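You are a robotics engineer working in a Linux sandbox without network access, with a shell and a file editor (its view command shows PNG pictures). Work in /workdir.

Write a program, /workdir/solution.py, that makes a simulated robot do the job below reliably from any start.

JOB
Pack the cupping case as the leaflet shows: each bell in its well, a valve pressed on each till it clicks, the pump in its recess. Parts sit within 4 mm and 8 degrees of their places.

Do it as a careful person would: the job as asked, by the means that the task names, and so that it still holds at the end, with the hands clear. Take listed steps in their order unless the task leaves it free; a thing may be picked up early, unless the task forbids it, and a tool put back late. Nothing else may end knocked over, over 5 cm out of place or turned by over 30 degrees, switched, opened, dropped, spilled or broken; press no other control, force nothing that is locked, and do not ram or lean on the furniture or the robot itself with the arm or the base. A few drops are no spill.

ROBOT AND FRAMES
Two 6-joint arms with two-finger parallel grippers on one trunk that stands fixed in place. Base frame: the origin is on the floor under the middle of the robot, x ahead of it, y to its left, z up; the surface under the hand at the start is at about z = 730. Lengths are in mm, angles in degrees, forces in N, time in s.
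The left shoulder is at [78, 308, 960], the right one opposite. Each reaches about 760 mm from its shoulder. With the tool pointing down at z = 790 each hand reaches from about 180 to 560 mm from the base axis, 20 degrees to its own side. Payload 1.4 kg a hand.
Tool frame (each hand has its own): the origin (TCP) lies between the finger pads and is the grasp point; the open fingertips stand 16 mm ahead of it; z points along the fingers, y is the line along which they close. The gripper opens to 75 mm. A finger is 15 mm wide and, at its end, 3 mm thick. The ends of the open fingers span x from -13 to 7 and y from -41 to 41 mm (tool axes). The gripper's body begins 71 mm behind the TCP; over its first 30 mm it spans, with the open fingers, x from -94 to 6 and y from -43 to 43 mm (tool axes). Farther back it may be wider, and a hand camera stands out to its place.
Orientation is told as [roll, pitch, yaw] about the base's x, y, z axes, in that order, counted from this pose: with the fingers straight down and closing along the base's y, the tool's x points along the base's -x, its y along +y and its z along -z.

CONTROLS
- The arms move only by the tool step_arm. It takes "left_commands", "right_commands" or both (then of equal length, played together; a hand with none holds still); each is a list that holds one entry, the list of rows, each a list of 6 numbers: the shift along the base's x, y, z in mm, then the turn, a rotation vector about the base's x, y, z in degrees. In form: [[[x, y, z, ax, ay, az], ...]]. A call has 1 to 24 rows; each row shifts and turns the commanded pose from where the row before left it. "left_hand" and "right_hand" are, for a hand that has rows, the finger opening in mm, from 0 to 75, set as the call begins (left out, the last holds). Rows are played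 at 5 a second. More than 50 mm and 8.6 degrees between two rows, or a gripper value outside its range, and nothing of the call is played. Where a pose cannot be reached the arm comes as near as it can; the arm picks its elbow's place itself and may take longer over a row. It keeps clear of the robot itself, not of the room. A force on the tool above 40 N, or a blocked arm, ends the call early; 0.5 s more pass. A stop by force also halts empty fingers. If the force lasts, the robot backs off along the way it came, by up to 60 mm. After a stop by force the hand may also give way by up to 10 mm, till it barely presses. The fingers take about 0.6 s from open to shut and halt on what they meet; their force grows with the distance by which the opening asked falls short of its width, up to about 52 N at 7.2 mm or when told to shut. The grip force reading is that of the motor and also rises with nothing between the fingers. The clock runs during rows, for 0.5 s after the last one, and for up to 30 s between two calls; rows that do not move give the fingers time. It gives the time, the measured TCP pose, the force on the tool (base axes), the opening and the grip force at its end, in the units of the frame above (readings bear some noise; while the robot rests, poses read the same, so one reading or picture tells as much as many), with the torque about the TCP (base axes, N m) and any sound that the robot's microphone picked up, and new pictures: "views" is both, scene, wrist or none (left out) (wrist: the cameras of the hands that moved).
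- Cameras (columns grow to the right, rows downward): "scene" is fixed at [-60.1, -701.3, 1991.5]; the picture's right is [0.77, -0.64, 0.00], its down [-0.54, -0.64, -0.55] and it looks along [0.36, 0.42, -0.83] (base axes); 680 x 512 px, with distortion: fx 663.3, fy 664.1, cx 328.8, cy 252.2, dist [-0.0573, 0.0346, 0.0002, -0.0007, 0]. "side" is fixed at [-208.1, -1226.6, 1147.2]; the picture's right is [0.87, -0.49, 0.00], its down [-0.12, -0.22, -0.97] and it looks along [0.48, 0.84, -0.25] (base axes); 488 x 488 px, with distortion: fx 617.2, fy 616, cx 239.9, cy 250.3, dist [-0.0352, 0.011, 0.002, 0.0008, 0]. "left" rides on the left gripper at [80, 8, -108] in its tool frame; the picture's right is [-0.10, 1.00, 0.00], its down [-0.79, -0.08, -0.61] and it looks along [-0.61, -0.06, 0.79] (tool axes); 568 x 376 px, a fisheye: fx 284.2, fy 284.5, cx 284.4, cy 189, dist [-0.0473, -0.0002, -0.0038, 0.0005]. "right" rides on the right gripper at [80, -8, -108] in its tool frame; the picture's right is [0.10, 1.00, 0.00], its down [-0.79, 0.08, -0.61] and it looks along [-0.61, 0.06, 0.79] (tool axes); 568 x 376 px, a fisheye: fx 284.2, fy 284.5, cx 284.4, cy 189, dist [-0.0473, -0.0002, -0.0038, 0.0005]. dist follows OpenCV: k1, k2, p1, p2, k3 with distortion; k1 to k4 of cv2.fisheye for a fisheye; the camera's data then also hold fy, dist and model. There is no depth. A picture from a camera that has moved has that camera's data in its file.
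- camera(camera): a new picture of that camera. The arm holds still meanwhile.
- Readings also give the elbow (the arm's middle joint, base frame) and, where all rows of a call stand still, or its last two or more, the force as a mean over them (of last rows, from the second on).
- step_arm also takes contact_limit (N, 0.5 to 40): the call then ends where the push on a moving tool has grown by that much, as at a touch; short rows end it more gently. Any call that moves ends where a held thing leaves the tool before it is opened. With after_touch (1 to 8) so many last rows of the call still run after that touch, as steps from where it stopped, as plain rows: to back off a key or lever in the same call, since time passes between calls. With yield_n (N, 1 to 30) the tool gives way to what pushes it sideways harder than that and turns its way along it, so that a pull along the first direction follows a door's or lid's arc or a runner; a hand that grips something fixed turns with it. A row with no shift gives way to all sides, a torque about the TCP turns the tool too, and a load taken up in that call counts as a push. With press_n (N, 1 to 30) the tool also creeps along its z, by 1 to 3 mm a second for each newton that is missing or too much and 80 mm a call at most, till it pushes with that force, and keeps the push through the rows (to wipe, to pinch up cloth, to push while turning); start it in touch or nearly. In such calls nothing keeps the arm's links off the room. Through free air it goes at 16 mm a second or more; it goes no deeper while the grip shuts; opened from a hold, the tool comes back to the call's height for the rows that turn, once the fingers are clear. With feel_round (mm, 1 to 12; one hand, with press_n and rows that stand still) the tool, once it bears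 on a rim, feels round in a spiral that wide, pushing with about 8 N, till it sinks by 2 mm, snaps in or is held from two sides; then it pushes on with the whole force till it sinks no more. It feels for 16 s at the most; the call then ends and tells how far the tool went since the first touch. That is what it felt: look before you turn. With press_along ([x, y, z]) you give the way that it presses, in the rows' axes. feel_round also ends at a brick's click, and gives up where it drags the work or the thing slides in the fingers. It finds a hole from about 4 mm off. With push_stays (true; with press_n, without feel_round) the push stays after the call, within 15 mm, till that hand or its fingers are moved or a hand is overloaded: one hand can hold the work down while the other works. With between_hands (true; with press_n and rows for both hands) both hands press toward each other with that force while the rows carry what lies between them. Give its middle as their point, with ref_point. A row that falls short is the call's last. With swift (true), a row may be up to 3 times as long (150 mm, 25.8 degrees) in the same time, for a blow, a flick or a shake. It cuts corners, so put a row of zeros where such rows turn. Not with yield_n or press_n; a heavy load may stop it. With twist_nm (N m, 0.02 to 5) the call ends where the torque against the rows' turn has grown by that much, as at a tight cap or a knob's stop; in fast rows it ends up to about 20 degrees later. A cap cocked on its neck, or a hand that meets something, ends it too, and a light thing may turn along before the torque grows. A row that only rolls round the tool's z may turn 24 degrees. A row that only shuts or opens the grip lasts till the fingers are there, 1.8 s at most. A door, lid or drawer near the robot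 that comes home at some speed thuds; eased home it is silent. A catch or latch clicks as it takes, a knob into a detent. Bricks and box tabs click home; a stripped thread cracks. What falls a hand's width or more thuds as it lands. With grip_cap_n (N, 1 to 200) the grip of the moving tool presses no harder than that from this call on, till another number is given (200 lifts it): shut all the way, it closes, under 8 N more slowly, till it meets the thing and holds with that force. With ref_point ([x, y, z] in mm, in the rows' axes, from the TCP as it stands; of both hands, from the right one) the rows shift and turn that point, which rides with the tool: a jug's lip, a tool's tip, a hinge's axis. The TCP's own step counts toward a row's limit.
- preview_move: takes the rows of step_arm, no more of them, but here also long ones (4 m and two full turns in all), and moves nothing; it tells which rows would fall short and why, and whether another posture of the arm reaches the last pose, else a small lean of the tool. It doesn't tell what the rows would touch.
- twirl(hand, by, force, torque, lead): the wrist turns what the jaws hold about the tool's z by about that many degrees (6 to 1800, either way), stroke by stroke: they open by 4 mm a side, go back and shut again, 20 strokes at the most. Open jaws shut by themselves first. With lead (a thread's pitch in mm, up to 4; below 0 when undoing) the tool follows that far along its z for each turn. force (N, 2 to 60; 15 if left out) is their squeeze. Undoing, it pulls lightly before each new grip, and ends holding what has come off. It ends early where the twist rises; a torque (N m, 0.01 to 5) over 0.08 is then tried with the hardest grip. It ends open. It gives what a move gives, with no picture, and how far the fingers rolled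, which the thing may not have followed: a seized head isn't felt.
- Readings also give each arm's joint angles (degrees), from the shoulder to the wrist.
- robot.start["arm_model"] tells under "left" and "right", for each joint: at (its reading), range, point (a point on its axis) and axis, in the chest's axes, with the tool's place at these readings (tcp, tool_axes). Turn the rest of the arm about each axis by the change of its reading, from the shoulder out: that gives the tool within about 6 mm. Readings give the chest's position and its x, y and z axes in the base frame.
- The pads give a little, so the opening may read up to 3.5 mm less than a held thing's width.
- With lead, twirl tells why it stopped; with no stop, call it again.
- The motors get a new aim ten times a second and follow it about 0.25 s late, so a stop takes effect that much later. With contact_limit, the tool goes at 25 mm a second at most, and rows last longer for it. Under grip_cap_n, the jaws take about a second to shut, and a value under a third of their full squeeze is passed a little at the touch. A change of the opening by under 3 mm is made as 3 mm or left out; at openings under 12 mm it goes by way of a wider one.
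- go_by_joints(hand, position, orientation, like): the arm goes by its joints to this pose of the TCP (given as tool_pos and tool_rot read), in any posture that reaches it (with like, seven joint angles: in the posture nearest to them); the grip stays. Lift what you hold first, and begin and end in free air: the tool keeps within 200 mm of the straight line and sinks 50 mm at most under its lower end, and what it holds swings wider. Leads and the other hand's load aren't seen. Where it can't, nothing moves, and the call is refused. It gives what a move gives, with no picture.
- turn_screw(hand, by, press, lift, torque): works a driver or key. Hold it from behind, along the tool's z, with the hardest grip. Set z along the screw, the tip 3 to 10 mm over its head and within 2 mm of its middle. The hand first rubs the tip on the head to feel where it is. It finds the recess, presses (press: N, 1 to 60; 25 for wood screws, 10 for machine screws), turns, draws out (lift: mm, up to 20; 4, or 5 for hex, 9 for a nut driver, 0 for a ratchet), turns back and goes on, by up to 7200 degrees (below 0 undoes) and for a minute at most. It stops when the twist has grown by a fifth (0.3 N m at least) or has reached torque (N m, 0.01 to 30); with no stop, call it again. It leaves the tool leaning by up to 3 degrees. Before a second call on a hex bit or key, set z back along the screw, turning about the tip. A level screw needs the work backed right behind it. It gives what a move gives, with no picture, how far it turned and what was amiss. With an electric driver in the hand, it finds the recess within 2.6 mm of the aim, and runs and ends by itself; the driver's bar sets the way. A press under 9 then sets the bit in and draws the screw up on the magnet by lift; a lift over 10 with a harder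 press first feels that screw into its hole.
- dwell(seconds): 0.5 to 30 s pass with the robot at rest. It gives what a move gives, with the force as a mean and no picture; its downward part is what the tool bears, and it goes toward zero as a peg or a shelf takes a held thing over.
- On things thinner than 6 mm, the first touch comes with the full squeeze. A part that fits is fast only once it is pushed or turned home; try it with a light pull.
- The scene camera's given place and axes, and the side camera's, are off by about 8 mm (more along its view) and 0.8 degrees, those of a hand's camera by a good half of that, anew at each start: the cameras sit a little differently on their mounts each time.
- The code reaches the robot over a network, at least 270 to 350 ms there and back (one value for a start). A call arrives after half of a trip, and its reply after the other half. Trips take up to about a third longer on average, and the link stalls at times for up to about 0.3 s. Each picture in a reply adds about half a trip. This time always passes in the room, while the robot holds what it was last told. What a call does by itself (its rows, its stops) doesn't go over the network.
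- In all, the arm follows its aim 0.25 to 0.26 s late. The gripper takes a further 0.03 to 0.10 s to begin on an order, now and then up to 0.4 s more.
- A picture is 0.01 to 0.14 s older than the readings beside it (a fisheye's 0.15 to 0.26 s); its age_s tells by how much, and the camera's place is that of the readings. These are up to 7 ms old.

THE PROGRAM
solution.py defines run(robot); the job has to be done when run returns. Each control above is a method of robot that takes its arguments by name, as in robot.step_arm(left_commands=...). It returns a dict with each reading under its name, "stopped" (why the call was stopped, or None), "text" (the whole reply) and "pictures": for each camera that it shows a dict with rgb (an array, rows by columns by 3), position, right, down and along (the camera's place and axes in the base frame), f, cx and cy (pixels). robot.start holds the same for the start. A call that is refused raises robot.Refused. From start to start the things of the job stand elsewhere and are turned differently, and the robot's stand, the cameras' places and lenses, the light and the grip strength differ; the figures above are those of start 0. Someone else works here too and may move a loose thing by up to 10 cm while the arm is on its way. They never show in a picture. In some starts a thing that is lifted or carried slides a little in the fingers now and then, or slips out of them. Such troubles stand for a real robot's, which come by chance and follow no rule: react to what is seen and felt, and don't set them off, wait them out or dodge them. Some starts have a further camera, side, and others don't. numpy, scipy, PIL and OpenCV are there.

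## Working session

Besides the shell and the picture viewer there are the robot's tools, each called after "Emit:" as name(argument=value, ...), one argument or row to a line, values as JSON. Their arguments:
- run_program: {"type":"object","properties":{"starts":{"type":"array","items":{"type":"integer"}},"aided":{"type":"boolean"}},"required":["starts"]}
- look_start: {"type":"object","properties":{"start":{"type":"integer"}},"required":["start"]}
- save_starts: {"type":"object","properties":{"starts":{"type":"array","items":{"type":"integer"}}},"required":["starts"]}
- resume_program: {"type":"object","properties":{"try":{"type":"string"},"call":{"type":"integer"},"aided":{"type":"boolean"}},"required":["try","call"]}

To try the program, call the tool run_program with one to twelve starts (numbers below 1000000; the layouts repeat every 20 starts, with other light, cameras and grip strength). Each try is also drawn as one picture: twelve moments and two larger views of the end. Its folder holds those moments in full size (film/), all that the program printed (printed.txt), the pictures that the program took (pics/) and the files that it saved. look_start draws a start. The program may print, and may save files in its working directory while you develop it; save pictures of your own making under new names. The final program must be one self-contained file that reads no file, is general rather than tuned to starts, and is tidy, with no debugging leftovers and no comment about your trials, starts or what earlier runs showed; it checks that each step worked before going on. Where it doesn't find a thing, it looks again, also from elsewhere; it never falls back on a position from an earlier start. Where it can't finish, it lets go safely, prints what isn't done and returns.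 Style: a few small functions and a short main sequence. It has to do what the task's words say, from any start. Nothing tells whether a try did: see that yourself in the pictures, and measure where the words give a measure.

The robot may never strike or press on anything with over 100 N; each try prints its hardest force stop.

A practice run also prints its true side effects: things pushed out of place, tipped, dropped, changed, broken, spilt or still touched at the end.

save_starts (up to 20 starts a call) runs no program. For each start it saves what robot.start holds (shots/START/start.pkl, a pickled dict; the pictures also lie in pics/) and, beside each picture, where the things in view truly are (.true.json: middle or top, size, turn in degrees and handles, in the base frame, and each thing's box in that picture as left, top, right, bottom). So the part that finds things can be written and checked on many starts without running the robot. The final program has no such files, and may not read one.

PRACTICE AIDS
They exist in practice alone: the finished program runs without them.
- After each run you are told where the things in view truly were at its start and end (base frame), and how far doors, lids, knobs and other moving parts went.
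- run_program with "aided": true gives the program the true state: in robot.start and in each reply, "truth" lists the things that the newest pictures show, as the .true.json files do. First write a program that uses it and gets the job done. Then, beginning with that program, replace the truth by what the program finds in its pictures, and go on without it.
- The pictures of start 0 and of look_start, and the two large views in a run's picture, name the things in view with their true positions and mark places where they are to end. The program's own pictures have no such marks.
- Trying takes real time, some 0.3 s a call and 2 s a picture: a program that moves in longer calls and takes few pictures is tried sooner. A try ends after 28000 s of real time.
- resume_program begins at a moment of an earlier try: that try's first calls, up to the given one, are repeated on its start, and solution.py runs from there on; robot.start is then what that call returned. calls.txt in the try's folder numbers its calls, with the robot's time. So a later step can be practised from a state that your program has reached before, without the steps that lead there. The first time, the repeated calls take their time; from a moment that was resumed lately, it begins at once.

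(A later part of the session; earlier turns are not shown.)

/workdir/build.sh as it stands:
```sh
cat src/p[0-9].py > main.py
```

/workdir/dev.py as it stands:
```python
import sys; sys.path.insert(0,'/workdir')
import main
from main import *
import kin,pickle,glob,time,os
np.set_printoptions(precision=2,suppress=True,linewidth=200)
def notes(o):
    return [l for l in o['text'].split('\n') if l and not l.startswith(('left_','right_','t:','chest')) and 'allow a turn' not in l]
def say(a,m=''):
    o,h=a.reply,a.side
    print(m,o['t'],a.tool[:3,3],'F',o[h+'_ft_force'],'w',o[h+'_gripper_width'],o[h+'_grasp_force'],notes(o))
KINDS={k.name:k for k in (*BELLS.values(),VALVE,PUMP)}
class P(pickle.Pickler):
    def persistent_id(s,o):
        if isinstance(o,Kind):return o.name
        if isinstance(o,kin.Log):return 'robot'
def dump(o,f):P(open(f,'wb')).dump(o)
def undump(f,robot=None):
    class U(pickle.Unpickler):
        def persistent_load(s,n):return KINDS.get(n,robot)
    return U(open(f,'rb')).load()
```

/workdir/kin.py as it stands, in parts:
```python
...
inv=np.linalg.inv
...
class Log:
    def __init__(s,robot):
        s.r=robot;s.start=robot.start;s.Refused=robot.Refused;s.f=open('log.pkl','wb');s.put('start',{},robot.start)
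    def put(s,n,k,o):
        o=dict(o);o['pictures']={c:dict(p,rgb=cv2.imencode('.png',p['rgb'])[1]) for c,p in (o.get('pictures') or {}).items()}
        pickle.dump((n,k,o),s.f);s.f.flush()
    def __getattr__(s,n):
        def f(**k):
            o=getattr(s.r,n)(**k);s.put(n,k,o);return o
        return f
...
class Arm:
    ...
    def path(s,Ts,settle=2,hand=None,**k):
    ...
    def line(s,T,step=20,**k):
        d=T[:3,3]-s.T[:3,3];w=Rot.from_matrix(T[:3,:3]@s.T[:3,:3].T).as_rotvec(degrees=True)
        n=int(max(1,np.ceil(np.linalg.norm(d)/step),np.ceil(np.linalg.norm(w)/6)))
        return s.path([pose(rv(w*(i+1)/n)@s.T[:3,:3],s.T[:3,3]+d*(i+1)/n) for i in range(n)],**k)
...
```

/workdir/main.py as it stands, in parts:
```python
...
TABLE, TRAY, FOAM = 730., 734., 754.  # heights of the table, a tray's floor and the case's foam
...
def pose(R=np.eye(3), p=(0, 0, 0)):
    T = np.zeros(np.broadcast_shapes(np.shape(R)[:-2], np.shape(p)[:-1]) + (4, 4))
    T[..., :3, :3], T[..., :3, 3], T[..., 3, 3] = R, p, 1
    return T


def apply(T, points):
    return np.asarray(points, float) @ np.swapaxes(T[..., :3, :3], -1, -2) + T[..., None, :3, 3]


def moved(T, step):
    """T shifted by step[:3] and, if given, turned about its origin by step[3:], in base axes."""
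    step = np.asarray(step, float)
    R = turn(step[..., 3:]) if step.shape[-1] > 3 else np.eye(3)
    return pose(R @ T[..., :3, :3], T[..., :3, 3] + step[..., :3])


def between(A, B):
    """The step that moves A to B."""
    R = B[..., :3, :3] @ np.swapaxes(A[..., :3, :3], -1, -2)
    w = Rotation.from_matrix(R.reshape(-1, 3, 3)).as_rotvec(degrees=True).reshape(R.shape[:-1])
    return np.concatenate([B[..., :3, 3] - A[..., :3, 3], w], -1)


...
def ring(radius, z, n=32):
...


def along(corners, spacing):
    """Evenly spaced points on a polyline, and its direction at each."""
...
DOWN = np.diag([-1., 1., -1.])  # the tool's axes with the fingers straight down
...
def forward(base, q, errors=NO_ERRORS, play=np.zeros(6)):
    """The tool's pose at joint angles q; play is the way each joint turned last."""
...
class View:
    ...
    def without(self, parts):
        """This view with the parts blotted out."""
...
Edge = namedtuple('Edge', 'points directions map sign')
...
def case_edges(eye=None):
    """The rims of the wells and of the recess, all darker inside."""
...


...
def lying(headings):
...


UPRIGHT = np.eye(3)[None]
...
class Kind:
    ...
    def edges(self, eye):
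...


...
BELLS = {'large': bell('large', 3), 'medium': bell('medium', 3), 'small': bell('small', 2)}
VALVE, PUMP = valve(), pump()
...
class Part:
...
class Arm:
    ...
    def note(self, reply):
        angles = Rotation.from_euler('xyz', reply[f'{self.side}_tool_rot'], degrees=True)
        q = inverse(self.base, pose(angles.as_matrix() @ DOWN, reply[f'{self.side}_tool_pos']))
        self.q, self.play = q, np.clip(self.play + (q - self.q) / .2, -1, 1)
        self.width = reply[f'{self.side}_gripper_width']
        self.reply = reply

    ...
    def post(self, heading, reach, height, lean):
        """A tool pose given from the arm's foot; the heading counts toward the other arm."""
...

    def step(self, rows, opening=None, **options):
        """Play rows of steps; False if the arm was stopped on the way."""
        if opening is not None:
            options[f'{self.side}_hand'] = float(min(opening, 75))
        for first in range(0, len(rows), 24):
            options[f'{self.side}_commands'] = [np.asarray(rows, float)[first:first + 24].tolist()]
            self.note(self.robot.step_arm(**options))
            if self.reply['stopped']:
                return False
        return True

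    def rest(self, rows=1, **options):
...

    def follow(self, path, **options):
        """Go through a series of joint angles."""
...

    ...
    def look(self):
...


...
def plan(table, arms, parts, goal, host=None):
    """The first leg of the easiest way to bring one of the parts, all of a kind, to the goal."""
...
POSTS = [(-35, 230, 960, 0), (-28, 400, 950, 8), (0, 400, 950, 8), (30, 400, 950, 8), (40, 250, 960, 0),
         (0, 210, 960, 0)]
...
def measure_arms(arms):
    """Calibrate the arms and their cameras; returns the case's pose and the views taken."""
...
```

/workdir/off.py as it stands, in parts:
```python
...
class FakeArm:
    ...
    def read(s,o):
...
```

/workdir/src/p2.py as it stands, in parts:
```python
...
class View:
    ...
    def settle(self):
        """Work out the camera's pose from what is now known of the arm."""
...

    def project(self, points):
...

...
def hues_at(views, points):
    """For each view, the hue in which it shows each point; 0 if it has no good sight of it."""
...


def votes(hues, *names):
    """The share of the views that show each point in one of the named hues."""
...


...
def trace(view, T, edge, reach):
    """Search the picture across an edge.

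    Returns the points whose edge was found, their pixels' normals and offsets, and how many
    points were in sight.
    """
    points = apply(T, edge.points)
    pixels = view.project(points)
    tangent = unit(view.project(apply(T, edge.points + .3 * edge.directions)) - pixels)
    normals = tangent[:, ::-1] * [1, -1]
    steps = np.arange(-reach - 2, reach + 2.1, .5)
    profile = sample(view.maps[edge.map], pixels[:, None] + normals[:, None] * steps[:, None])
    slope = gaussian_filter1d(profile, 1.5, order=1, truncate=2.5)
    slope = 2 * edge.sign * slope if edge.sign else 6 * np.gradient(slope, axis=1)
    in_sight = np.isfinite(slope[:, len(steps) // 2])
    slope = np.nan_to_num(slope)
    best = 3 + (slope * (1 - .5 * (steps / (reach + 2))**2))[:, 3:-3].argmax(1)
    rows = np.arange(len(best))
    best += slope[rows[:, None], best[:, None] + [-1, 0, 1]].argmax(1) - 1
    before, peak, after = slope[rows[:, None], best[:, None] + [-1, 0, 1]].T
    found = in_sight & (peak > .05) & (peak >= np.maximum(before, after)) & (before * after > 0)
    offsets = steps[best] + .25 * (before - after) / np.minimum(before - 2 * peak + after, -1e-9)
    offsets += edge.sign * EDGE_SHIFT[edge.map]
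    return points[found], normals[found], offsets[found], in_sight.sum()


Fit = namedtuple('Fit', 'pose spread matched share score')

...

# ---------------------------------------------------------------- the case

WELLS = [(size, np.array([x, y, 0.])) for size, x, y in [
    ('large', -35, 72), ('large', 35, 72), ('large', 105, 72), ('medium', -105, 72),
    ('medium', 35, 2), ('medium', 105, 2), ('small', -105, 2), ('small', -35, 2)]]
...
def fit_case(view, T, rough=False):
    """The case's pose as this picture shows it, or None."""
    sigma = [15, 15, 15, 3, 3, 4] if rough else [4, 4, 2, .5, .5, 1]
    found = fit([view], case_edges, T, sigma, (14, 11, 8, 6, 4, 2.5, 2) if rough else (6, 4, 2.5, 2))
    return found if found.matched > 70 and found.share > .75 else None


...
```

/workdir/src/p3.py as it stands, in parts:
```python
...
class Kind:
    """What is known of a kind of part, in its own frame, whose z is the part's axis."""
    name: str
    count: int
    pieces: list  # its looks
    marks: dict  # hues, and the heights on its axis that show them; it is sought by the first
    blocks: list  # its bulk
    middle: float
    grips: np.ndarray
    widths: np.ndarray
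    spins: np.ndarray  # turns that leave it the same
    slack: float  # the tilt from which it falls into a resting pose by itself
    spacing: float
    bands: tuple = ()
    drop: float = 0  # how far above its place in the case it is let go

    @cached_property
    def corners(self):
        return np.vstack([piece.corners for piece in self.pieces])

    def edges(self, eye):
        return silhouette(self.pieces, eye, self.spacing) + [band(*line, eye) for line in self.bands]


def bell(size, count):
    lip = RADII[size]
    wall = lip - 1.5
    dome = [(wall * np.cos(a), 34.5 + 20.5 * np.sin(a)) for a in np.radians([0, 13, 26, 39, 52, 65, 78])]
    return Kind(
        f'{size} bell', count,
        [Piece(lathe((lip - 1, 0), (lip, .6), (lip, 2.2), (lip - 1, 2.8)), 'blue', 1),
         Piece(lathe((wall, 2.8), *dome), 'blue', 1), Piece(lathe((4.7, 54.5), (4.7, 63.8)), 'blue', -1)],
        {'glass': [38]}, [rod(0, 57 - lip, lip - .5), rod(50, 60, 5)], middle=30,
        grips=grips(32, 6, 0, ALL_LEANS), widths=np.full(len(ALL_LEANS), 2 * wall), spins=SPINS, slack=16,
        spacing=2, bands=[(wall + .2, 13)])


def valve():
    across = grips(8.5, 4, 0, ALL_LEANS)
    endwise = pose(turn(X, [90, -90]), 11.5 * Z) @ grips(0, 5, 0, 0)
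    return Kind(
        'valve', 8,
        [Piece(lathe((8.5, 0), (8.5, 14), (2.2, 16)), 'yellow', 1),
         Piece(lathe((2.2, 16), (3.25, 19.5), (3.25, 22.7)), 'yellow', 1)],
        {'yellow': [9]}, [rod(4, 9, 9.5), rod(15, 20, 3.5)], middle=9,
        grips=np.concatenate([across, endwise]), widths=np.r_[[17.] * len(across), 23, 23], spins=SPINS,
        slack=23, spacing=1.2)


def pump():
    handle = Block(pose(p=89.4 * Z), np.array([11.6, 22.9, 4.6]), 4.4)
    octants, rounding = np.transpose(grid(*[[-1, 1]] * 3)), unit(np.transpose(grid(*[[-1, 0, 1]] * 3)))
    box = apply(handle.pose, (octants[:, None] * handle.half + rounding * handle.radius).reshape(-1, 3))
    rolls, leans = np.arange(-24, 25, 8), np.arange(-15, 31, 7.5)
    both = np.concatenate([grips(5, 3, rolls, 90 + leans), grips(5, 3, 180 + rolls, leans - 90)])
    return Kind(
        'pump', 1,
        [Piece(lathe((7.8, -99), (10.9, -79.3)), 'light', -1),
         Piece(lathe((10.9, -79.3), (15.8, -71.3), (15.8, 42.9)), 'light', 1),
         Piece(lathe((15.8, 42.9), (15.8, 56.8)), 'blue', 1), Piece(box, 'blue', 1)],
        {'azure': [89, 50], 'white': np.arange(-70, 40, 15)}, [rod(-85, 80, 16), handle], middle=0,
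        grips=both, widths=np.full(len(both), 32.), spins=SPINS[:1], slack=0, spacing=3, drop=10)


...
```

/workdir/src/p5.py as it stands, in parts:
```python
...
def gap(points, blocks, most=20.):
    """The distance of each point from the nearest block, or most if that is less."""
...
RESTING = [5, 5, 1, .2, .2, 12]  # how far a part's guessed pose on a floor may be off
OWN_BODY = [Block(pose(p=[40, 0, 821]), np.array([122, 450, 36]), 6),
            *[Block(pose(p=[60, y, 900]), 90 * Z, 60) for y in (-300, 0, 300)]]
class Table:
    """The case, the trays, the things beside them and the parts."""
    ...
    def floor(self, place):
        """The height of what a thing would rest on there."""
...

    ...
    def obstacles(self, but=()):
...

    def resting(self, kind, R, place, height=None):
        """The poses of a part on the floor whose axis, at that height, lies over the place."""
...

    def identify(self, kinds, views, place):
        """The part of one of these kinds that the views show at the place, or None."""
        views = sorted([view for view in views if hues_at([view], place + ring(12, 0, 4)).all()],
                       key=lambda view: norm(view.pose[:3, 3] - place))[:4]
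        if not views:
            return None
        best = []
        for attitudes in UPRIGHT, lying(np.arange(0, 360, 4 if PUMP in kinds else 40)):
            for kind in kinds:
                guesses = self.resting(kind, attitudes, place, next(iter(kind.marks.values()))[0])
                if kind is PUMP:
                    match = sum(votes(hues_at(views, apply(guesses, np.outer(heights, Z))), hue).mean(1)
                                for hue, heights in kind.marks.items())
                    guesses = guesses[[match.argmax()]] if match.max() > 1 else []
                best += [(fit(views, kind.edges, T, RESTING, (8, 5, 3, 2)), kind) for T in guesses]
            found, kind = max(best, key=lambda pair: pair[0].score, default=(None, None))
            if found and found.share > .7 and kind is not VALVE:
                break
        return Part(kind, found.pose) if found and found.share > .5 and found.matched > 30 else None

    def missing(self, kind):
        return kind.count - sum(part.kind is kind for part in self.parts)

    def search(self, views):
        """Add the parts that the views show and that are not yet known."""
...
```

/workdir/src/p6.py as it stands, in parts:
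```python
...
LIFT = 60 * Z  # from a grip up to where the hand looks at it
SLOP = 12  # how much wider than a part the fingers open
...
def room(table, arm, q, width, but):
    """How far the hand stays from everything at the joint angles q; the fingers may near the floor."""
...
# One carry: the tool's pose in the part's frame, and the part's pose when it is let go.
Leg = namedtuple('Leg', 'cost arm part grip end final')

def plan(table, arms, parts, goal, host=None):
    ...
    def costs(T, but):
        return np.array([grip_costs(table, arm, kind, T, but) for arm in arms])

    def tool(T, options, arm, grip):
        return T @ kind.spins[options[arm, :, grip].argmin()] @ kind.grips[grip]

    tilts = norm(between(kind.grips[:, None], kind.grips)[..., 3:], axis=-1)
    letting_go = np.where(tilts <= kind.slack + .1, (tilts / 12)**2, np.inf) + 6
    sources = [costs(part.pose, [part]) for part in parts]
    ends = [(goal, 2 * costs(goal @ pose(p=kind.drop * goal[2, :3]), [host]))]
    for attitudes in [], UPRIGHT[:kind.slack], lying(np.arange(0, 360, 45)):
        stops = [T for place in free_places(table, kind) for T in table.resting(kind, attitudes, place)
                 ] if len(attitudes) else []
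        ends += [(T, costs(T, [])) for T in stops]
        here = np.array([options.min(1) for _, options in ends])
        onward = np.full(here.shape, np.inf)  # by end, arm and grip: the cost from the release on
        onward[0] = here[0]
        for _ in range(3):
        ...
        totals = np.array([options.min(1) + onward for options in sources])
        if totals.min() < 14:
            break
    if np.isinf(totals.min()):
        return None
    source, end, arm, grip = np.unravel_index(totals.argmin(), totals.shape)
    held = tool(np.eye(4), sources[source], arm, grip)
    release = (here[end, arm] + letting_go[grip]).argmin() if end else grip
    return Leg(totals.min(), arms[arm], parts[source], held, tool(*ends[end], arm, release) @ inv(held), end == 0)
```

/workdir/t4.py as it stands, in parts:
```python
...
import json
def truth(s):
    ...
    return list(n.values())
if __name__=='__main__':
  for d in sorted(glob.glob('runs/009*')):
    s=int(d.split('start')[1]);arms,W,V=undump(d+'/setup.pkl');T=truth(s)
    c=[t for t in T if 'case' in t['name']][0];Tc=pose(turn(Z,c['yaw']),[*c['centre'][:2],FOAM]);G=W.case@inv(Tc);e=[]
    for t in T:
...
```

View /workdir/v/a.png

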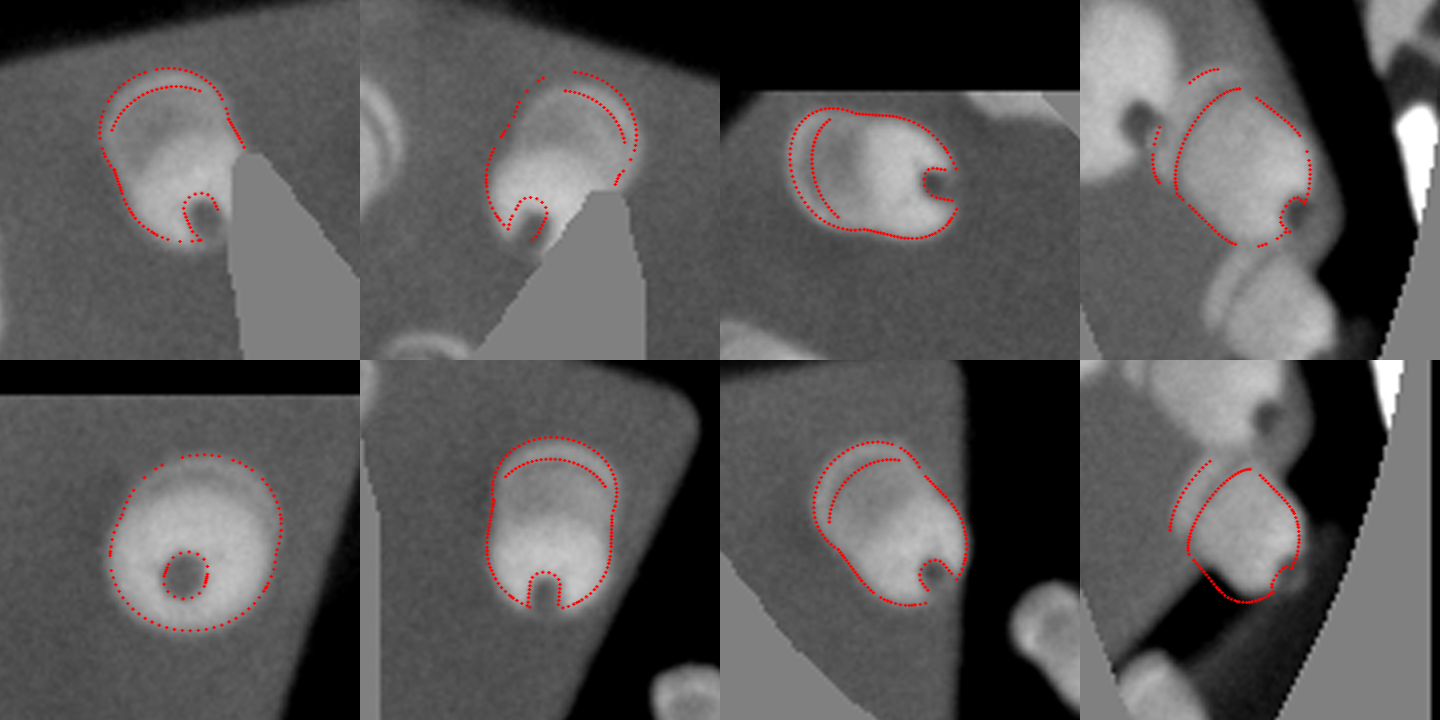

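```bash
cd /workdir; python3 - <<'E'
s=open('src/p2.py').read()
a=s.index("Fit = namedtuple");b=s.index("# ---------------------------------------------------------------- the case")
s=s[:a]+'''class Fit(namedtuple('Fit', 'pose spread matched in_sight')):
    """A fitted pose, its covariance, and how many points of the edges in sight were matched."""

    @property
    def share(self):
        return self.matched / max(self.in_sight, 1)

    @property
    def score(self):
        return 3 * self.matched - self.in_sight


def fit(view, edges, T, sigma, reaches=(8, 5, 3, 2)):
    """Refine a thing's pose until edges(eye) lies on the edges in the picture.

    sigma is how far the pose may be off, for the six parts of a step, or their covariance.
    """
    prior = inv(np.diag(np.square(sigma)) if np.ndim(sigma) == 1 else sigma)
    start, nudges = T, .01 * np.eye(6)
    for reach in reaches:
        traces = [trace(view, T, edge, reach) for edge in edges((inv(T) @ view.pose)[:3, 3])]
        points, normals, offsets, in_sight = map(np.concatenate, zip(*traces))
        shifts = view.project(apply(moved(T, nudges) @ inv(T), points)) - view.project(points)
        slopes, step = 100 * (shifts * normals).sum(2).T, np.zeros(6)
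        for scale in np.geomspace(reach, max(.5, reach / 5), 6):
            weights = 2 / (1 + ((offsets - slopes @ step) / scale)**2)**1.5
            spread = inv(slopes.T * weights @ slopes + prior)
            step = spread @ (slopes.T * weights @ offsets + prior @ between(T, start))
        T = moved(T, step)
    return Fit(T, spread, int((abs(offsets - slopes @ step) < .9).sum()), int(in_sight.sum()))


'''+s[b:]
s=s.replace("offsets[found], in_sight.sum()","offsets[found], in_sight").replace("""their pixels' normals and offsets, and how many
    points were in sight.""","""their pixels' normals and offsets, and which
    points were in sight.""")
s=s.replace("fit([view], ","fit(view, ")
open('src/p2.py','w').write(s)
s=open('src/p5.py').read()
a=s.index("    def identify");b=s.index("    def missing")
s=s[:a]+'''    def guesses(self, kind, views, place):
        """Resting poses of a part whose first mark is at the place: upright ones, then lying ones."""
        height = next(iter(kind.marks.values()))[0]
        if kind is not PUMP:
            return self.resting(kind, np.vstack([UPRIGHT, lying(np.arange(0, 360, 40))]), place, height)
        poses = self.resting(kind, lying(np.arange(0, 360, 4)), place, height)
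        match = sum(votes(hues_at(views, apply(poses, np.outer(heights, Z))), hue).mean(1)
                    for hue, heights in kind.marks.items())
        return poses[match > max(1, match.max() - 1e-6)]

    def identify(self, kinds, views, place):
        """The part of one of these kinds that the views show at the place, or None."""
        views = sorted([view for view in views if hues_at([view], place + ring(12, 0, 4)).all()],
                       key=lambda view: norm(view.pose[:3, 3] - place))[:3]
        candidates = []
        for poses in zip(*[self.guesses(kind, views, place) for kind in kinds]) if views else []:
            for kind, T in zip(kinds, poses):
                fits = [fit(view, kind.edges, T, RESTING) for view in views]
                total = Fit(*max(fits, key=lambda found: found.score)[:2], *np.sum([f[2:] for f in fits], 0))
                candidates += [(total, kind)] * (total.share > .55 and total.matched > 30)
            if any(found.share > .8 for found, _ in candidates) and VALVE not in kinds:
                break
        found, kind = max(candidates, key=lambda pair: pair[0].score, default=(None, None))
        return found and Part(kind, found.pose)

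'''+s[b:]
s=s.replace("* (total.share > .55 and total.matched > 30)","if total.share > .55 and total.matched > 30 else []")
open('src/p5.py','w').write(s)
s=open('t4.py').read()
s=s.replace("T=truth(s)\n","T=truth(s);t0=time.time();W=Table(W.case,V);W.search(V);print(round(time.time()-t0),[W.missing(k) for k in KINDS.values()],end=' ')\n    for v in V:v.settle()\n    dump((arms,W,V),d+'/setup.pkl')\n")
open('t4.py','w').write(s)
E
sh build.sh; python3 t4.py
cat > t6.py <<'E'
from dev import *
def goals(W):
    return [(BELLS[s],W.case@pose(p=c+(TRAY-FOAM)*Z)) for s,c in WELLS]
for d in sorted(glob.glob('runs/009*'))[int(sys.argv[1])::2]:
    arms,W,V=undump(d+'/setup.pkl');t0=time.time();out=[];hosts=[]
    def pack(kind,goal,host=None):
        o=''
        for n in range(5):
            leg=plan(W,arms,[p for p in W.parts if p.kind is kind and not p.packed],goal,host)
            if not leg:out.append(o+'NONE');return
            lean=lambda T:int(np.degrees(np.arcsin(-T[2,0])))
            o+='%s%.0f(%d,%d)'%(leg.arm.side[0],leg.cost,lean(leg.part.pose@leg.grip),lean(leg.end@leg.grip))
            if leg.final:leg.part.pose=leg.end;leg.part.packed=True;out.append(o);return leg.part
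            z=leg.end[:3,2];R=np.eye(3) if z[2]>.8 else lying(np.degrees(np.arctan2(z[1],z[0])))
            leg.part.pose=W.resting(kind,R,apply(leg.end,[kind.middle*Z])[0])
        out.append(o+'LOOP')
    hosts=[pack(*g) for g in goals(W)]
    for h in filter(None,hosts):pack(VALVE,h.pose@pose(p=56*Z),h)
    pack(PUMP,W.case@pose(lying(0),[0,-72,-4]))
    print(d[9:],round(time.time()-t0),' '.join(out))
E
(python3 t6.py 0 & python3 t6.py 1; wait) 2>&1 | tail -30
```

```text
7 [0, 0, 0, 0, 0] 0 [1.28 9.58 1.34] 1.2 1.8
6 [0, 0, 0, 0, 0] 1 [0.04 5.38 1.3 ] 1.4 2.3
10 [0, 0, 0, 0, 0] 10 [11.41 -5.57 -0.1 ] 3.1 4.9
8 [0, 0, 0, 0, 0] 11 [ 8.8   0.73 -0.13] 1.5 4.8
7 [0, 0, 0, 0, 0] 12 [-7.67 -3.75 -0.47] 0.8 2.0
8 [0, 0, 0, 0, 0]    BAD small cupping bell [462.0, 536.0, 762.0] small bell [5.77 7.16 1.25]
   BAD medium cupping bell [389.0, 454.0, 766.0] medium bell [4.95 5.6  0.47]
3 [ 0.63 19.42  2.27] 1.5 9.3
9 [0, 0, 0, 0, 0] 4 [-8.51 -9.73 -1.58] 2.7 5.5
7 [0, 0, 0, 0, 0] 6 [ -0.2  -18.91  -3.54] 1.6 5.0
10 [0, 0, 0, 0, 0] 7 [-12.16   2.32  -0.38] 2.7 5.7
7 [0, 0, 0, 0, 0] 9 [-14.99   0.39  -0.05] 2.1 5.4
start1 15 r3(29,29) l8(45,45) l11(0,0)r4(29,29) l3(29,30) r1(14,14) r8(45,45) l1(14,15) l2(22,22) r15(37,-30)r2(22,22) r16(44,-45) r17(0,0)r11(44,-45) r17(10,0)r10(-37,52) r17(0,0)r10(-37,52) r17(0,0)r10(-37,52) r17(19,0)r10(-37,52) r17(29,-37)r0(7,7) r1(0,0)
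start11 7 l2(22,22) l4(29,30) l9(37,37) l2(0,0) l0(7,7) l5(-7,-7) l0(0,0) l51(-7,-7) r9(-37,52) l15(44,-29)l3(29,30) r12(45,-44) r11(-37,52) r11(45,-44) r12(-37,52) r12(-29,45)l0(0,0) l17(-7,-7)l11(44,-44) r3(0,0)
start3 13 l3(29,29) l5(37,37) l8(44,45) l2(22,22) l2(22,22) l3(29,29) l1(14,14) l52(-7,-7) r12(-37,52) r17(0,0)r11(-37,52) r17(45,-29)r5(37,37) l17(37,-52) r17(0,0)l10(44,-44) r18(19,0)r11(-37,52) r20(29,22)l10(44,-44) r21(0,0)l11(44,-44) r7(22,22)
start6 9 l1(14,14) l1(14,14) l3(22,22) l0(7,7) l0(7,7) l1(14,14) l1(7,7) l3(-7,-7) r10(-37,52) r13(-30,44)l1(14,14) r13(37,-52) r14(37,-30)l0(7,7) r13(-22,45)l0(7,7) r15(0,0)r9(-37,52) r16(0,0)r9(-37,52) r16(0,0)r9(-37,52) r3(7,7)
start9 10 l1(15,14) l0(0,0) l2(0,0) l2(22,22) l0(0,0) l2(0,0) l1(14,15) l0(0,0) r0(0,0) r10(45,-45) r11(37,-52) r15(30,-37)r0(7,7) r16(0,0)r10(-37,52) r18(0,0)r11(-37,52) l20(20,0)l9(-37,52) r51(-10,0)r10(-37,52) r1(0,0)
start0 12 r2(22,22) r3(29,30) l9(22,22)r2(14,15) l2(22,22) l4(30,30) l7(44,45) l1(14,15) l2(22,22) r14(-30,45)r2(22,22) r12(44,-45) r12(44,-45) r16(37,-30)l3(29,30) r16(37,-30)r0(7,7) r16(0,0)r10(44,-45) r17(0,0)l10(44,-45) r25(7,7)r11(44,-45) r1(0,0)
start10 9 l3(29,30) r3(29,29) l8(45,45) l2(22,22) l2(22,22) l11(0,0)r0(7,7) l0(7,7) l1(14,14) r11(-37,52) r12(44,-45) r13(37,-52) r14(-22,45)l2(22,22) r12(44,-45) r16(-22,45)r0(7,7) r21(22,15)l11(44,-45) r54(0,0)r11(44,-45) r1(0,0)
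start12 14 l1(14,14) l1(14,14) NONE l0(7,7) l0(0,0) l0(0,0) l0(0,0) l0(0,0) r3(30,29) r13(44,-29)r2(22,22) r15(44,-29)l3(29,29) r15(-22,45)r0(7,7) r16(-19,0)r9(-37,52) r15(0,0)l9(44,-44) l77(-14,-14)l10(-37,52) l3(-7,-7)
start4 10 r2(22,22) r3(29,29) l8(7,7)r2(14,14) l3(30,30) l5(37,37) l8(45,45) l1(15,14) l4(29,29) r2(22,22) r14(45,-45) r13(37,-52) r16(10,0)r10(-37,52) r14(29,-37)r0(0,0) r15(37,-52) r16(-7,-7)r10(44,-45) r17(37,-30)r0(7,7) r1(0,0)
start7 12 r1(14,14) r2(22,22) l8(0,0)r2(7,7) l2(22,22) l3(30,30) r3(29,29) l1(7,7) l3(22,22) r2(22,22) r12(-30,45)r1(14,14) r13(37,-52) r17(0,19)l10(-37,52) r17(0,0)r10(44,-44) r16(0,-9)r10(-37,52) r17(0,-9)r10(-37,52) r90(-22,-22)r11(44,-45) r1(0,0)
```

```bash
cd /workdir; cat > src/p8.py <<'E'


# ---------------------------------------------------------------- handling a part

class Mishap(Exception):
    """Something is not where it was thought to be."""


def expect(condition, trouble):
    if not condition:
        raise Mishap(trouble)


def travel(table, arm, T, part=None, held=None, **options):
    """Take the hand, and the part that it holds, to T high enough to clear everything."""
    def tightest(path):
        q = along([arm.q, *path], 1)[0]
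        free = room(table, arm, q, max(arm.width, options.get('opening', 0)), [part])
        if part:
            load = apply(forward(arm.base, q, arm.errors) @ held, part.kind.corners[::3])
            free = np.minimum(free, gap(load, table.obstacles([part]) + OWN_BODY).min(1))
        return min(0, (free - min(14, free[0] - 1, free[-1] - 1)).min())

    return arm.follow(max([arm.path(T, rise) for rise in (0, 5, 10, 16, 24, 34)], key=tightest), **options)


def holds(arm, leg):
    return -4.5 < arm.width - leg.width < 2.5


def pick(table, leg):
    """Look at the part from close by and lift it; False if it stands otherwise than was thought."""
    arm, part = leg.arm, leg.part
    expect(travel(table, arm, moved(part.pose @ leg.grip, LIFT), opening=leg.width + SLOP), 'the way was blocked')
    view = arm.look()
    found = fit(view, part.kind.edges, part.pose, RESTING, (12, 8, 5, 3, 2))
    change = between(part.pose, found.pose)
    LOG('pick', part.kind.name, arm.side, round(leg.cost), found.matched, round(found.share, 2), change[[0, 1, 2, 5]], view=view, parts=[(part.kind, found.pose)])  # DEV
    if found.share < .6:
        table.look_near(part, view)
        return False
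    part.pose = found.pose
    if norm(change[:3]) > 12 or abs(change[5]) > 20:
        return False
    T = part.pose @ leg.grip
    arm.line(moved(T, .7 * LIFT))
    arm.place(T[:3, 3] + 15 * Z, 2, tries=2)
    arm.place(T[:3, 3], 1.2, tries=3)
    LOG('  at', between(T, arm.tool))  # DEV
    expect(norm(between(arm.tool, T)[:3]) < 5, f'the fingers did not get round a {part.kind.name}')
    arm.rest(2, opening=0, grip_cap_n=part.kind.squeeze)
    LOG('  shut', arm.width, between(T, arm.tool), arm=arm)  # DEV
    expect(holds(arm, leg), f'the grip on a {part.kind.name} failed')
    arm.line(moved(arm.tool, LIFT))
    return True


def carry(table, leg):
    """Bring the part over its place; returns a view from there and the part's pose in the hand."""
    arm, part, held = leg.arm, leg.part, inv(leg.grip)
    arrived = holds(arm, leg) and travel(table, arm, moved(leg.end @ leg.grip, LIFT), part, held)
    view = arm.look()
    expect(arrived and holds(arm, leg), f'a {part.kind.name} was lost on the way')
    axes = np.kron(np.eye(2), view.tool[:3, :3]) * [3, .5, 3, 1, 4, 1]
    found = fit(view, part.kind.edges, view.tool @ held, axes @ axes.T, (16, 12, 8, 5, 3, 2))
    LOG('  held', found.matched, round(found.share, 2), between(held, inv(view.tool) @ found.pose), view=view, parts=[(part.kind, found.pose)])  # DEV
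    part.pose = found.pose
    return view, inv(view.tool) @ found.pose


def let_go(arm, leg):
    arm.rest(2, opening=leg.width + SLOP)
    arm.line(moved(arm.tool, LIFT))


def set_down(table, leg, view, held):
    """Put the part on the floor for a new grip."""
    arm, kind = leg.arm, leg.part.kind
    place = apply(leg.end, [kind.middle * Z])[0]
    T = table.resting(kind, (arm.tool @ held)[:3, :3], place)
    arm.place(T[:3, 3] + 12 * Z, 4, held[:3, 3], tries=1)
    arm.place(T[:3, 3], 1.2, held[:3, 3], tries=2)
    T = arm.tool @ held
    LOG('  down', T[:3, 2], apply(T, kind.corners)[:, 2].min() - table.floor(place), arm=arm)  # DEV
    let_go(arm, leg)
    axis = T[:3, 2]
    R = np.eye(3) if axis[2] > .7 else lying(np.degrees(np.arctan2(axis[1], axis[0])))
    leg.part.pose = table.resting(kind, R, T[:3, 3], 0)


def line_up(arm, held, goal, height, tolerance):
    """Hold the part in line with its goal, at that height over it."""
    T = arm.tool @ held
    R = Rotation.align_vectors([goal[:3, 2]], [T[:3, 2]])[0].as_matrix() @ T[:3, :3]
    arm.line(pose(R, goal[:3, 3] + (height + 12) * Z) @ inv(held))
    arm.place(goal[:3, 3] + height * Z, tolerance, held[:3, 3], tries=5)
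    LOG('  lined', between(pose(R, goal[:3, 3] + height * Z), arm.tool @ held))  # DEV


def height_over(arm, held, goal):
    return (arm.tool @ held)[2, 3] - goal[2, 3]


def seat_bell(table, leg, view, held, seat):
    arm = leg.arm
    goal = table.sight_case(view) @ seat
    line_up(arm, held, goal, FOAM - TRAY + 4, .7)
    arm.line(moved(arm.tool, -16 * Z), pace=4)
    LOG('  in', (arm.tool @ held)[:3, 3] - goal[:3, 3], arm=arm)  # DEV
    if height_over(arm, held, goal) > 14:
        arm.line(moved(arm.tool, 10 * Z))
        arm.rest(2, press_n=5, feel_round=5, press_along=[0, 0, -1])
        LOG('  felt', (arm.tool @ held)[:3, 3] - goal[:3, 3], arm=arm)  # DEV
    arm.line(moved(arm.tool, -height_over(arm, held, goal) * Z), pace=4)
    LOG('  seated', (arm.tool @ held)[:3, 3] - goal[:3, 3], arm=arm)  # DEV
    let_go(arm, leg)
    leg.part.pose, leg.part.packed = table.case @ seat, True


def press_valve(table, leg, view, held, seat):
    arm = leg.arm
    host = min(table.parts, key=lambda part: norm(part.middle - (table.case @ seat)[:3, 3] + 26 * Z))
    T = table.sight_case(view) @ seat @ pose(p=-SOCKET * Z)
    found = fit(view.without([leg.part]), host.kind.sunk_edges, T, [1.5, 1.5, .7, .3, .3, .1])
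    LOG('  host', found.matched, round(found.share, 2), between(T, found.pose), view=view, parts=[(host.kind, found.pose)])  # DEV
    goal = found.pose @ pose(p=SOCKET * Z)
    line_up(arm, held, goal, 64 - SOCKET + 3, .7)
    for k in range(14):
        arm.step([[0, 0, -2 - (k > 3) * 2, 0, 0, 0]])
        LOG('  press', k, between(goal, arm.tool @ held)[:5], arm=arm)  # DEV
        if 'click' in arm.reply['text']:
            break
    arm.step([[0, 0, max(0, 4 * k - 4 - 11), 0, 0, 0]])
    LOG('  eased', between(goal, arm.tool @ held)[:5], arm=arm)  # DEV
    let_go(arm, leg)
    leg.part.pose, leg.part.packed = table.case @ seat, True


def lay_pump(table, leg, view, held, seat):
    arm = leg.arm
    goal = table.sight_case(view) @ seat
    line_up(arm, held, goal, 24, 1)
    arm.line(moved(arm.tool, (PUMP.drop - height_over(arm, held, goal)) * Z), pace=4)
    LOG('  in', (arm.tool @ held)[:3, 3] - goal[:3, 3], arm=arm)  # DEV
    let_go(arm, leg)
    leg.part.pose, leg.part.packed = table.case @ seat, True


# ---------------------------------------------------------------- the job

SOCKET = 56  # the height of a pressed-on valve's rim over its bell's lip
# What goes where in the case's frame, in the leaflet's order, and how it is put there.
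STEPS = [*[(BELLS[size], pose(p=centre + (TRAY - FOAM) * Z), seat_bell) for size, centre in WELLS],
         *[(VALVE, pose(p=centre + (TRAY - FOAM + SOCKET) * Z), press_valve) for _, centre in WELLS],
         (PUMP, pose(lying(0), [0, -72, TRAY + 16 - FOAM]), lay_pump)]


def wait(table, arm):
    T = arm.post(*POSTS[0])
    if norm(between(arm.tool, T)[:3]) > 20:
        travel(table, arm, T)


def pack(table, arms, kind, seat, put):
    """Bring a part of the kind to its seat, with new grips on the way where it takes them."""
    goal = table.case @ seat
    hosts = [part for part in table.parts if part.packed and norm(part.pose[:2, 3] - goal[:2, 3]) < 8]
    for _ in range(8):
        leg = plan(table, arms, [part for part in table.parts if part.kind is kind and not part.packed], goal, hosts)
        expect(leg, f'no {kind.name} is within reach')
        for arm in arms:
            if arm is not leg.arm:
                wait(table, arm)
        if pick(table, leg):
            view, held = carry(table, leg)
            if leg.final:
                return put(table, leg, view, held, seat)
            set_down(table, leg, view, held)
E
python3 - <<'E'
s=open('src/p6.py').read()
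s=s.replace("'cost arm part grip end final'","'cost arm part grip width end final'").replace("host=None):","hosts=()):").replace("[host]))]","hosts))]")
s=s.replace("    return Leg(totals.min(), arms[arm], parts[source], held, tool(*ends[end], arm, release) @ inv(held), end == 0)","    return Leg(totals.min(), arms[arm], parts[source], held, kind.widths[grip],\n               tool(*ends[end], arm, release) @ inv(held), end == 0)")
s=s.replace("2 * costs(goal","kind.care * costs(goal")
open('src/p6.py','w').write(s)
s=open('src/p3.py').read()
s=s.replace("    bands: tuple = ()\n","    squeeze: float\n    care: float = 2  # how much more an awkward grip counts at the case than elsewhere\n    bands: tuple = ()\n")
s=s.replace("spacing=2, bands","spacing=2, squeeze=25, bands").replace("slack=23, spacing=1.2)","slack=23, spacing=1.2, squeeze=50, care=5)").replace("spacing=3, drop","spacing=3, squeeze=30, drop")
s=s.replace('''for line in self.bands]
''','''for line in self.bands]

    def sunk_edges(self, eye):
        """The edges of a bell that stand out of its well."""
        return [Edge(edge.points[high], edge.directions[high], *edge[2:])
                for edge in self.edges(eye) for high in [edge.points[:, 2] > FOAM - TRAY + 3]]
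''')
open('src/p3.py','w').write(s)
s=open('src/p5.py').read()
s+='''
    def look_near(self, part, view):
        """Forget where the part was, and seek it in the view."""
        self.parts.remove(part)
        self.search([view])

    def sight_case(self, view):
        """The case's pose as the view shows it; the table follows if the case has moved."""
        found = fit(view.without(self.parts), case_edges, self.case, [3, 3, 1.5, .3, .3, .7])
        LOG('  case', found.matched, round(found.share, 2), between(self.case, found.pose), np.sqrt(np.diag(found.spread))[:3], view=view, case=found.pose)  # DEV
        return found.pose
'''
open('src/p5.py','w').write(s)
s=open('dev.py').read()
s+='''
class Logger:
    n=0;f=None
    def __call__(s,*a,view=None,parts=(),case=None,arm=None):
        if s.f is None:s.f=open('trace.txt','w')
        x=''
        if view is not None:
            im=cv2.resize(view.picture['rgb'][...,::-1],None,fx=2,fy=2,interpolation=cv2.INTER_CUBIC)
            P=[apply(T,e.points) for k,T in parts for e in k.edges((inv(T)@view.pose)[:3,3])]+[apply(case,e.points) for e in case_edges() if case is not None]
            for u in view.project(np.vstack(P)) if P else []:cv2.circle(im,tuple(np.int32((u*2+.5)*16).clip(-1e6,1e6).tolist()),14,(0,0,255),-1,cv2.LINE_AA,4)
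            s.n+=1;cv2.imwrite('o%03d.jpg'%s.n,im);x='[o%03d]'%s.n
            v=copy(view);v.arm=copy(view.arm);v.arm.reply=None
            for c in 'clear','maps','hues':v.__dict__.pop(c,None)
            dump((v,parts,case),'o%03d.pkl'%s.n)
        if arm is not None:x='F%s %s'%(arm.reply[arm.side+'_ft_force'],' | '.join(notes(arm.reply)))
        print('#%d'%s.robot.n,*[np.round(v,1) if isinstance(v,np.ndarray) else round(v,2) if isinstance(v,float) else v for v in a],x,file=s.f,flush=True)
main.LOG=LOG=Logger()
def wrap(robot):
    LOG.robot=kin.Log(robot);return LOG.robot
def snap(arms,table):
    for a in arms:a.reply=dict(a.reply,pictures={})
    dump((arms,table),'snap%04d.pkl'%LOG.robot.n);LOG('SNAP')
def resume(robot,d,n):
    arms,table=undump('/workdir/runs/%s/snap%04d.pkl'%(d,n),robot);robot.n=n
    for a in arms:a.note(robot.start)
    return arms,table
'''
open('dev.py','w').write(s)
s=open('kin.py').read()
s=s.replace("s.r=robot;s.start=robot.start;s.Refused","s.n=0;s.r=robot;s.start=robot.start;s.Refused").replace("o=getattr(s.r,n)(**k);s.put(n,k,o)","o=getattr(s.r,n)(**k);s.n+=1;s.put(n,k,o)")
open('kin.py','w').write(s)
E
sh build.sh
cat > solution.py <<'E'
import sys; sys.path.insert(0,'/workdir')
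from dev import *
def run(robot):
    robot=wrap(robot)
    arms=[Arm(robot,h) for h in ('left','right')]
    case,views=measure_arms(arms)
    t=Table(case,views);t.search(views)
    for step in STEPS[:11]:
        snap(arms,t)
        pack(t,arms,*step)
E
python3 -c "import dev"
```

```text
(no output)
```

Emit:
run_program(
  starts=[6,0],
  aided=true,
)

```text
start 6: the program crashed; ended at 122 s after 57 calls; force stops 0; side effects: none; picture: runs/010_start6/film.png
truly, at the start (base frame, mm): cupping case middle [446.0, 98.0, 744.0], turned -88.0 degrees; medium cupping bell middle [367.0, 382.0, 766.0], turned 162.0 degrees; large cupping bell middle [375.0, 467.0, 766.0], turned 34.0 degrees; large cupping bell middle [500.0, 491.0, 766.0], turned 0.0 degrees; large cupping bell middle [386.0, 301.0, 766.0], turned -155.0 degrees; small cupping bell middle [538.0, 410.0, 766.0], turned 96.0 degrees; small cupping bell middle [426.0, 565.0, 762.0], turned 169.0 degrees; medium cupping bell middle [475.0, 384.0, 766.0], turned -105.0 degrees; medium cupping bell middle [282.0, 420.0, 766.0], turned -168.0 degrees; hand pump middle [315.0, -206.0, 750.0], turned 86.0 degrees; cup valve middle [510.0, -115.0, 745.0], turned 0.0 degrees; cup valve middle [488.0, -196.0, 742.0], turned -128.0 degrees; cup valve middle [489.0, -313.0, 743.0], turned 90.0 degrees; cup valve middle [479.0, -274.0, 743.0], turned -153.0 degrees; cup valve middle [463.0, -118.0, 742.0], turned 77.0 degrees; cup valve middle [391.0, -187.0, 743.0], turned 125.0 degrees
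truly, at the end (base frame, mm): cupping case middle [446.0, 98.0, 744.0], turned -88.0 degrees; medium cupping bell middle [367.0, 382.0, 766.0], turned 162.0 degrees; large cupping bell middle [375.0, 467.0, 766.0], turned 34.0 degrees; large cupping bell middle [500.0, 491.0, 766.0], turned 0.0 degrees; large cupping bell middle [386.0, 301.0, 766.0], turned -155.0 degrees; small cupping bell middle [538.0, 410.0, 766.0], turned 96.0 degrees; small cupping bell middle [426.0, 565.0, 762.0], turned 169.0 degrees; medium cupping bell middle [475.0, 384.0, 766.0], turned -105.0 degrees; medium cupping bell middle [282.0, 420.0, 766.0], turned -168.0 degrees; hand pump middle [315.0, -206.0, 750.0], turned 86.0 degrees; cup valve middle [510.0, -115.0, 745.0], turned 0.0 degrees; cup valve middle [488.0, -196.0, 742.0], turned -128.0 degrees; cup valve middle [489.0, -313.0, 743.0], turned 90.0 degrees; cup valve middle [479.0, -274.0, 743.0], turned -153.0 degrees; cup valve middle [463.0, -118.0, 742.0], turned 77.0 degrees; cup valve middle [391.0, -187.0, 743.0], turned 125.0 degrees
Traceback (most recent call last):
  File "solution.py", line 10, in run
    pack(t,arms,*step)
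    ~~~~^^^^^^^^^^^^^^
  File "/workdir/main.py", line 1142, in pack
    if pick(table, leg):
       ~~~~^^^^^^^^^^^^
  File "/workdir/main.py", line 1006, in pick
    LOG('pick', part.kind.name, arm.side, round(leg.cost), found.matched, round(found.share, 2), change[[0, 1, 2, 5]], view=view, parts=[(part.kind, found.pose)])  # DEV
    ~~~^^^^^^^^^^^^^^^^^^^^^^^^^^^^^^^^^^^^^^^^^^^^^^^^^^^^^^^^^^^^^^^^^^^^^^^^^^^^^^^^^^^^^^^^^^^^^^^^^^^^^^^^^^^^^^^^^^^^^^^^^^^^^^^^^^^^^^^^^^^^^^^^^^^^^^^^^^^
  File "/workdir/dev.py", line 30, in __call__
    for u in view.project(np.vstack(P)) if P else []:cv2.circle(im,tuple(np.int32((u*2+.5)*16).clip(-1e6,1e6).tolist()),14,(0,0,255),-1,cv2.LINE_AA,4)
                                                     ~~~~~~~~~~^^^^^^^^^^^^^^^^^^^^^^^^^^^^^^^^^^^^^^^^^^^^^^^^^^^^^^^^^^^^^^^^^^^^^^^^^^^^^^^^^^^^^^^
cv2.error: OpenCV(4.12.0) :-1: error: (-5:Bad argument) in function 'circle'
> Overload resolution failed:
>  - Can't parse 'center'. Sequence item with index 0 has a wrong type
>  - Can't parse 'center'. Sequence item with index 0 has a wrong type

start 0: the program crashed; ended at 121 s after 56 calls; force stops 0; side effects: none; picture: runs/010_start0/film.png
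truly, at the start (base frame, mm): cupping case middle [480.0, -100.0, 744.0], turned -90.0 degrees; medium cupping bell middle [480.0, 218.0, 766.0], turned -10.0 degrees; large cupping bell middle [345.0, 154.0, 766.0], turned 147.0 degrees; large cupping bell middle [550.0, 291.0, 766.0], turned 0.0 degrees; large cupping bell middle [450.0, 119.0, 766.0], turned 0.0 degrees; small cupping bell middle [548.0, 93.0, 766.0], turned -124.0 degrees; small cupping bell middle [432.0, 278.0, 766.0], turned -17.0 degrees; medium cupping bell middle [550.0, 205.0, 766.0], turned 0.0 degrees; medium cupping bell middle [412.0, 378.0, 762.0], turned -72.0 degrees; hand pump middle [376.0, -398.0, 750.0], turned 92.0 degrees; cup valve middle [551.0, -341.0, 742.0], turned -69.0 degrees; cup valve middle [442.0, -334.0, 742.0], turned -146.0 degrees; cup valve middle [521.0, -427.0, 742.0], turned -167.0 degrees; cup valve middle [562.0, -521.0, 743.0], turned 145.0 degrees; cup valve middle [311.0, -124.0, 738.0], turned 160.0 degrees; cup valve middle [512.0, -346.0, 743.0], turned -178.0 degrees
truly, at the end (base frame, mm): cupping case middle [480.0, -100.0, 744.0], turned -90.0 degrees; medium cupping bell middle [480.0, 218.0, 766.0], turned -10.0 degrees; large cupping bell middle [345.0, 154.0, 766.0], turned 147.0 degrees; large cupping bell middle [550.0, 291.0, 766.0], turned 0.0 degrees; large cupping bell middle [450.0, 119.0, 766.0], turned 0.0 degrees; small cupping bell middle [548.0, 93.0, 766.0], turned -124.0 degrees; small cupping bell middle [432.0, 278.0, 766.0], turned -17.0 degrees; medium cupping bell middle [550.0, 205.0, 766.0], turned 0.0 degrees; medium cupping bell middle [412.0, 378.0, 762.0], turned -72.0 degrees; hand pump middle [376.0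, -398.0, 750.0], turned 92.0 degrees; cup valve middle [551.0, -341.0, 742.0], turned -69.0 degrees; cup valve middle [442.0, -334.0, 742.0], turned -146.0 degrees; cup valve middle [521.0, -427.0, 742.0], turned -167.0 degrees; cup valve middle [562.0, -521.0, 743.0], turned 145.0 degrees; cup valve middle [311.0, -124.0, 738.0], turned 160.0 degrees; cup valve middle [512.0, -346.0, 743.0], turned -178.0 degrees
Traceback (most recent call last):
  File "solution.py", line 10, in run
    pack(t,arms,*step)
    ~~~~^^^^^^^^^^^^^^
  File "/workdir/main.py", line 1142, in pack
    if pick(table, leg):
       ~~~~^^^^^^^^^^^^
  File "/workdir/main.py", line 1006, in pick
    LOG('pick', part.kind.name, arm.side, round(leg.cost), found.matched, round(found.share, 2), change[[0, 1, 2, 5]], view=view, parts=[(part.kind, found.pose)])  # DEV
    ~~~^^^^^^^^^^^^^^^^^^^^^^^^^^^^^^^^^^^^^^^^^^^^^^^^^^^^^^^^^^^^^^^^^^^^^^^^^^^^^^^^^^^^^^^^^^^^^^^^^^^^^^^^^^^^^^^^^^^^^^^^^^^^^^^^^^^^^^^^^^^^^^^^^^^^^^^^^^^
  File "/workdir/dev.py", line 30, in __call__
    for u in view.project(np.vstack(P)) if P else []:cv2.circle(im,tuple(np.int32((u*2+.5)*16).clip(-1e6,1e6).tolist()),14,(0,0,255),-1,cv2.LINE_AA,4)
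                                                     ~~~~~~~~~~^^^^^^^^^^^^^^^^^^^^^^^^^^^^^^^^^^^^^^^^^^^^^^^^^^^^^^^^^^^^^^^^^^^^^^^^^^^^^^^^^^^^^^^
cv2.error: OpenCV(4.12.0) :-1: error: (-5:Bad argument) in function 'circle'
> Overload resolution failed:
>  - Can't parse 'center'. Sequence item with index 0 has a wrong type
>  - Can't parse 'center'. Sequence item with index 0 has a wrong type
```

```bash
cd /workdir; sed -i 's/np.int32((u\*2+.5)\*16).clip(-1e6,1e6).tolist()/np.int32(((u*2+.5)*16).clip(-1e6,1e6)).tolist()/' dev.py
cat > stub.py <<'E'
"""smoke test: exact kinematics, fits that agree"""
from dev import *
import tempfile
class Fake:
    Refused=KeyError
    def __init__(s,arms,views):
        s.T={a.side:forward(a.base,a.q) for a in arms};s.w={a.side:75 for a in arms};s.pic={v.arm.side:v.picture for v in views};s.t=0;s.start=s.reply();s.arms=arms
    def reply(s,views=None):
        o=dict(t=s.t,stopped=None,text='click',pictures=s.pic if views else {})
        for h,T in s.T.items():
            o[h+'_tool_pos']=list(T[:3,3]);o[h+'_tool_rot']=list(Rotation.from_matrix(T[:3,:3]@DOWN).as_euler('xyz',degrees=True));o[h+'_gripper_width']=s.w[h];o[h+'_ft_force']=[0,0,0];o[h+'_grasp_force']=0
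        return o
    def step_arm(s,views=None,**k):
        for h in s.T:
            for r in k.get(h+'_commands',[[]])[0]:
                assert norm(r[:3])<50 and norm(r[3:])<8.6,r
                s.T[h]=moved(s.T[h],r);s.t+=.2
            if h+'_hand' in k:s.w[h]=k[h+'_hand'] or s.w[h]-12
        s.t+=.85;return s.reply(views)
def setup(s,d='009'):
    arms,W,V=undump(f'/workdir/runs/{d}_start{s}/setup.pkl');os.chdir(tempfile.mkdtemp())
    r=wrap(Fake(arms,V))
    for a in arms:a.robot=r
    main.fit=lambda view,edges,T,*a:(edges((inv(T)@view.pose)[:3,3]),Fit(T,np.eye(6),100,100))[1]
    return r,arms,W
if __name__=='__main__':
    r,arms,t=setup(int(sys.argv[1]))
    for step in STEPS:
        snap(arms,t);pack(t,arms,*step)
    print(r.r.t,r.n);os.system('tail -12 trace.txt; rm -r $PWD')
E
python3 stub.py 6
```

```text
#378   host 100 1.0 [0. 0. 0. 0. 0. 0.] [o076]
#380   lined [ 0.   0.   0.  -0.  -0.1  0. ] 
#381   press 0 [ 0.   0.1  9.  -0.1 -0. ] F[0, 0, 0] click
#382   eased [ 0.   0.1  9.  -0.1 -0. ] F[0, 0, 0] click
#384 SNAP 
#387 pick pump right 3 100 1.0 [0. 0. 0. 0.] [o077]
#390   at [ 0. -0. -0. -0. -0.  0.] 
#391   shut 32.0 [ 0. -0. -0. -0. -0.  0.] F[0, 0, 0] click
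#395   held 100 1.0 [-0.  0.  0. -0.  0. -0.] [o078]
#395   case 100 1.0 [0. 0. 0. 0. 0. 0.] [1. 1. 1.] [o079]
#397   lined [ 0. -0.  0. -0.  0.  0.] 
#398   in [ 0. -0. 10.] F[0, 0, 0] click
658.0000000000107 400
```

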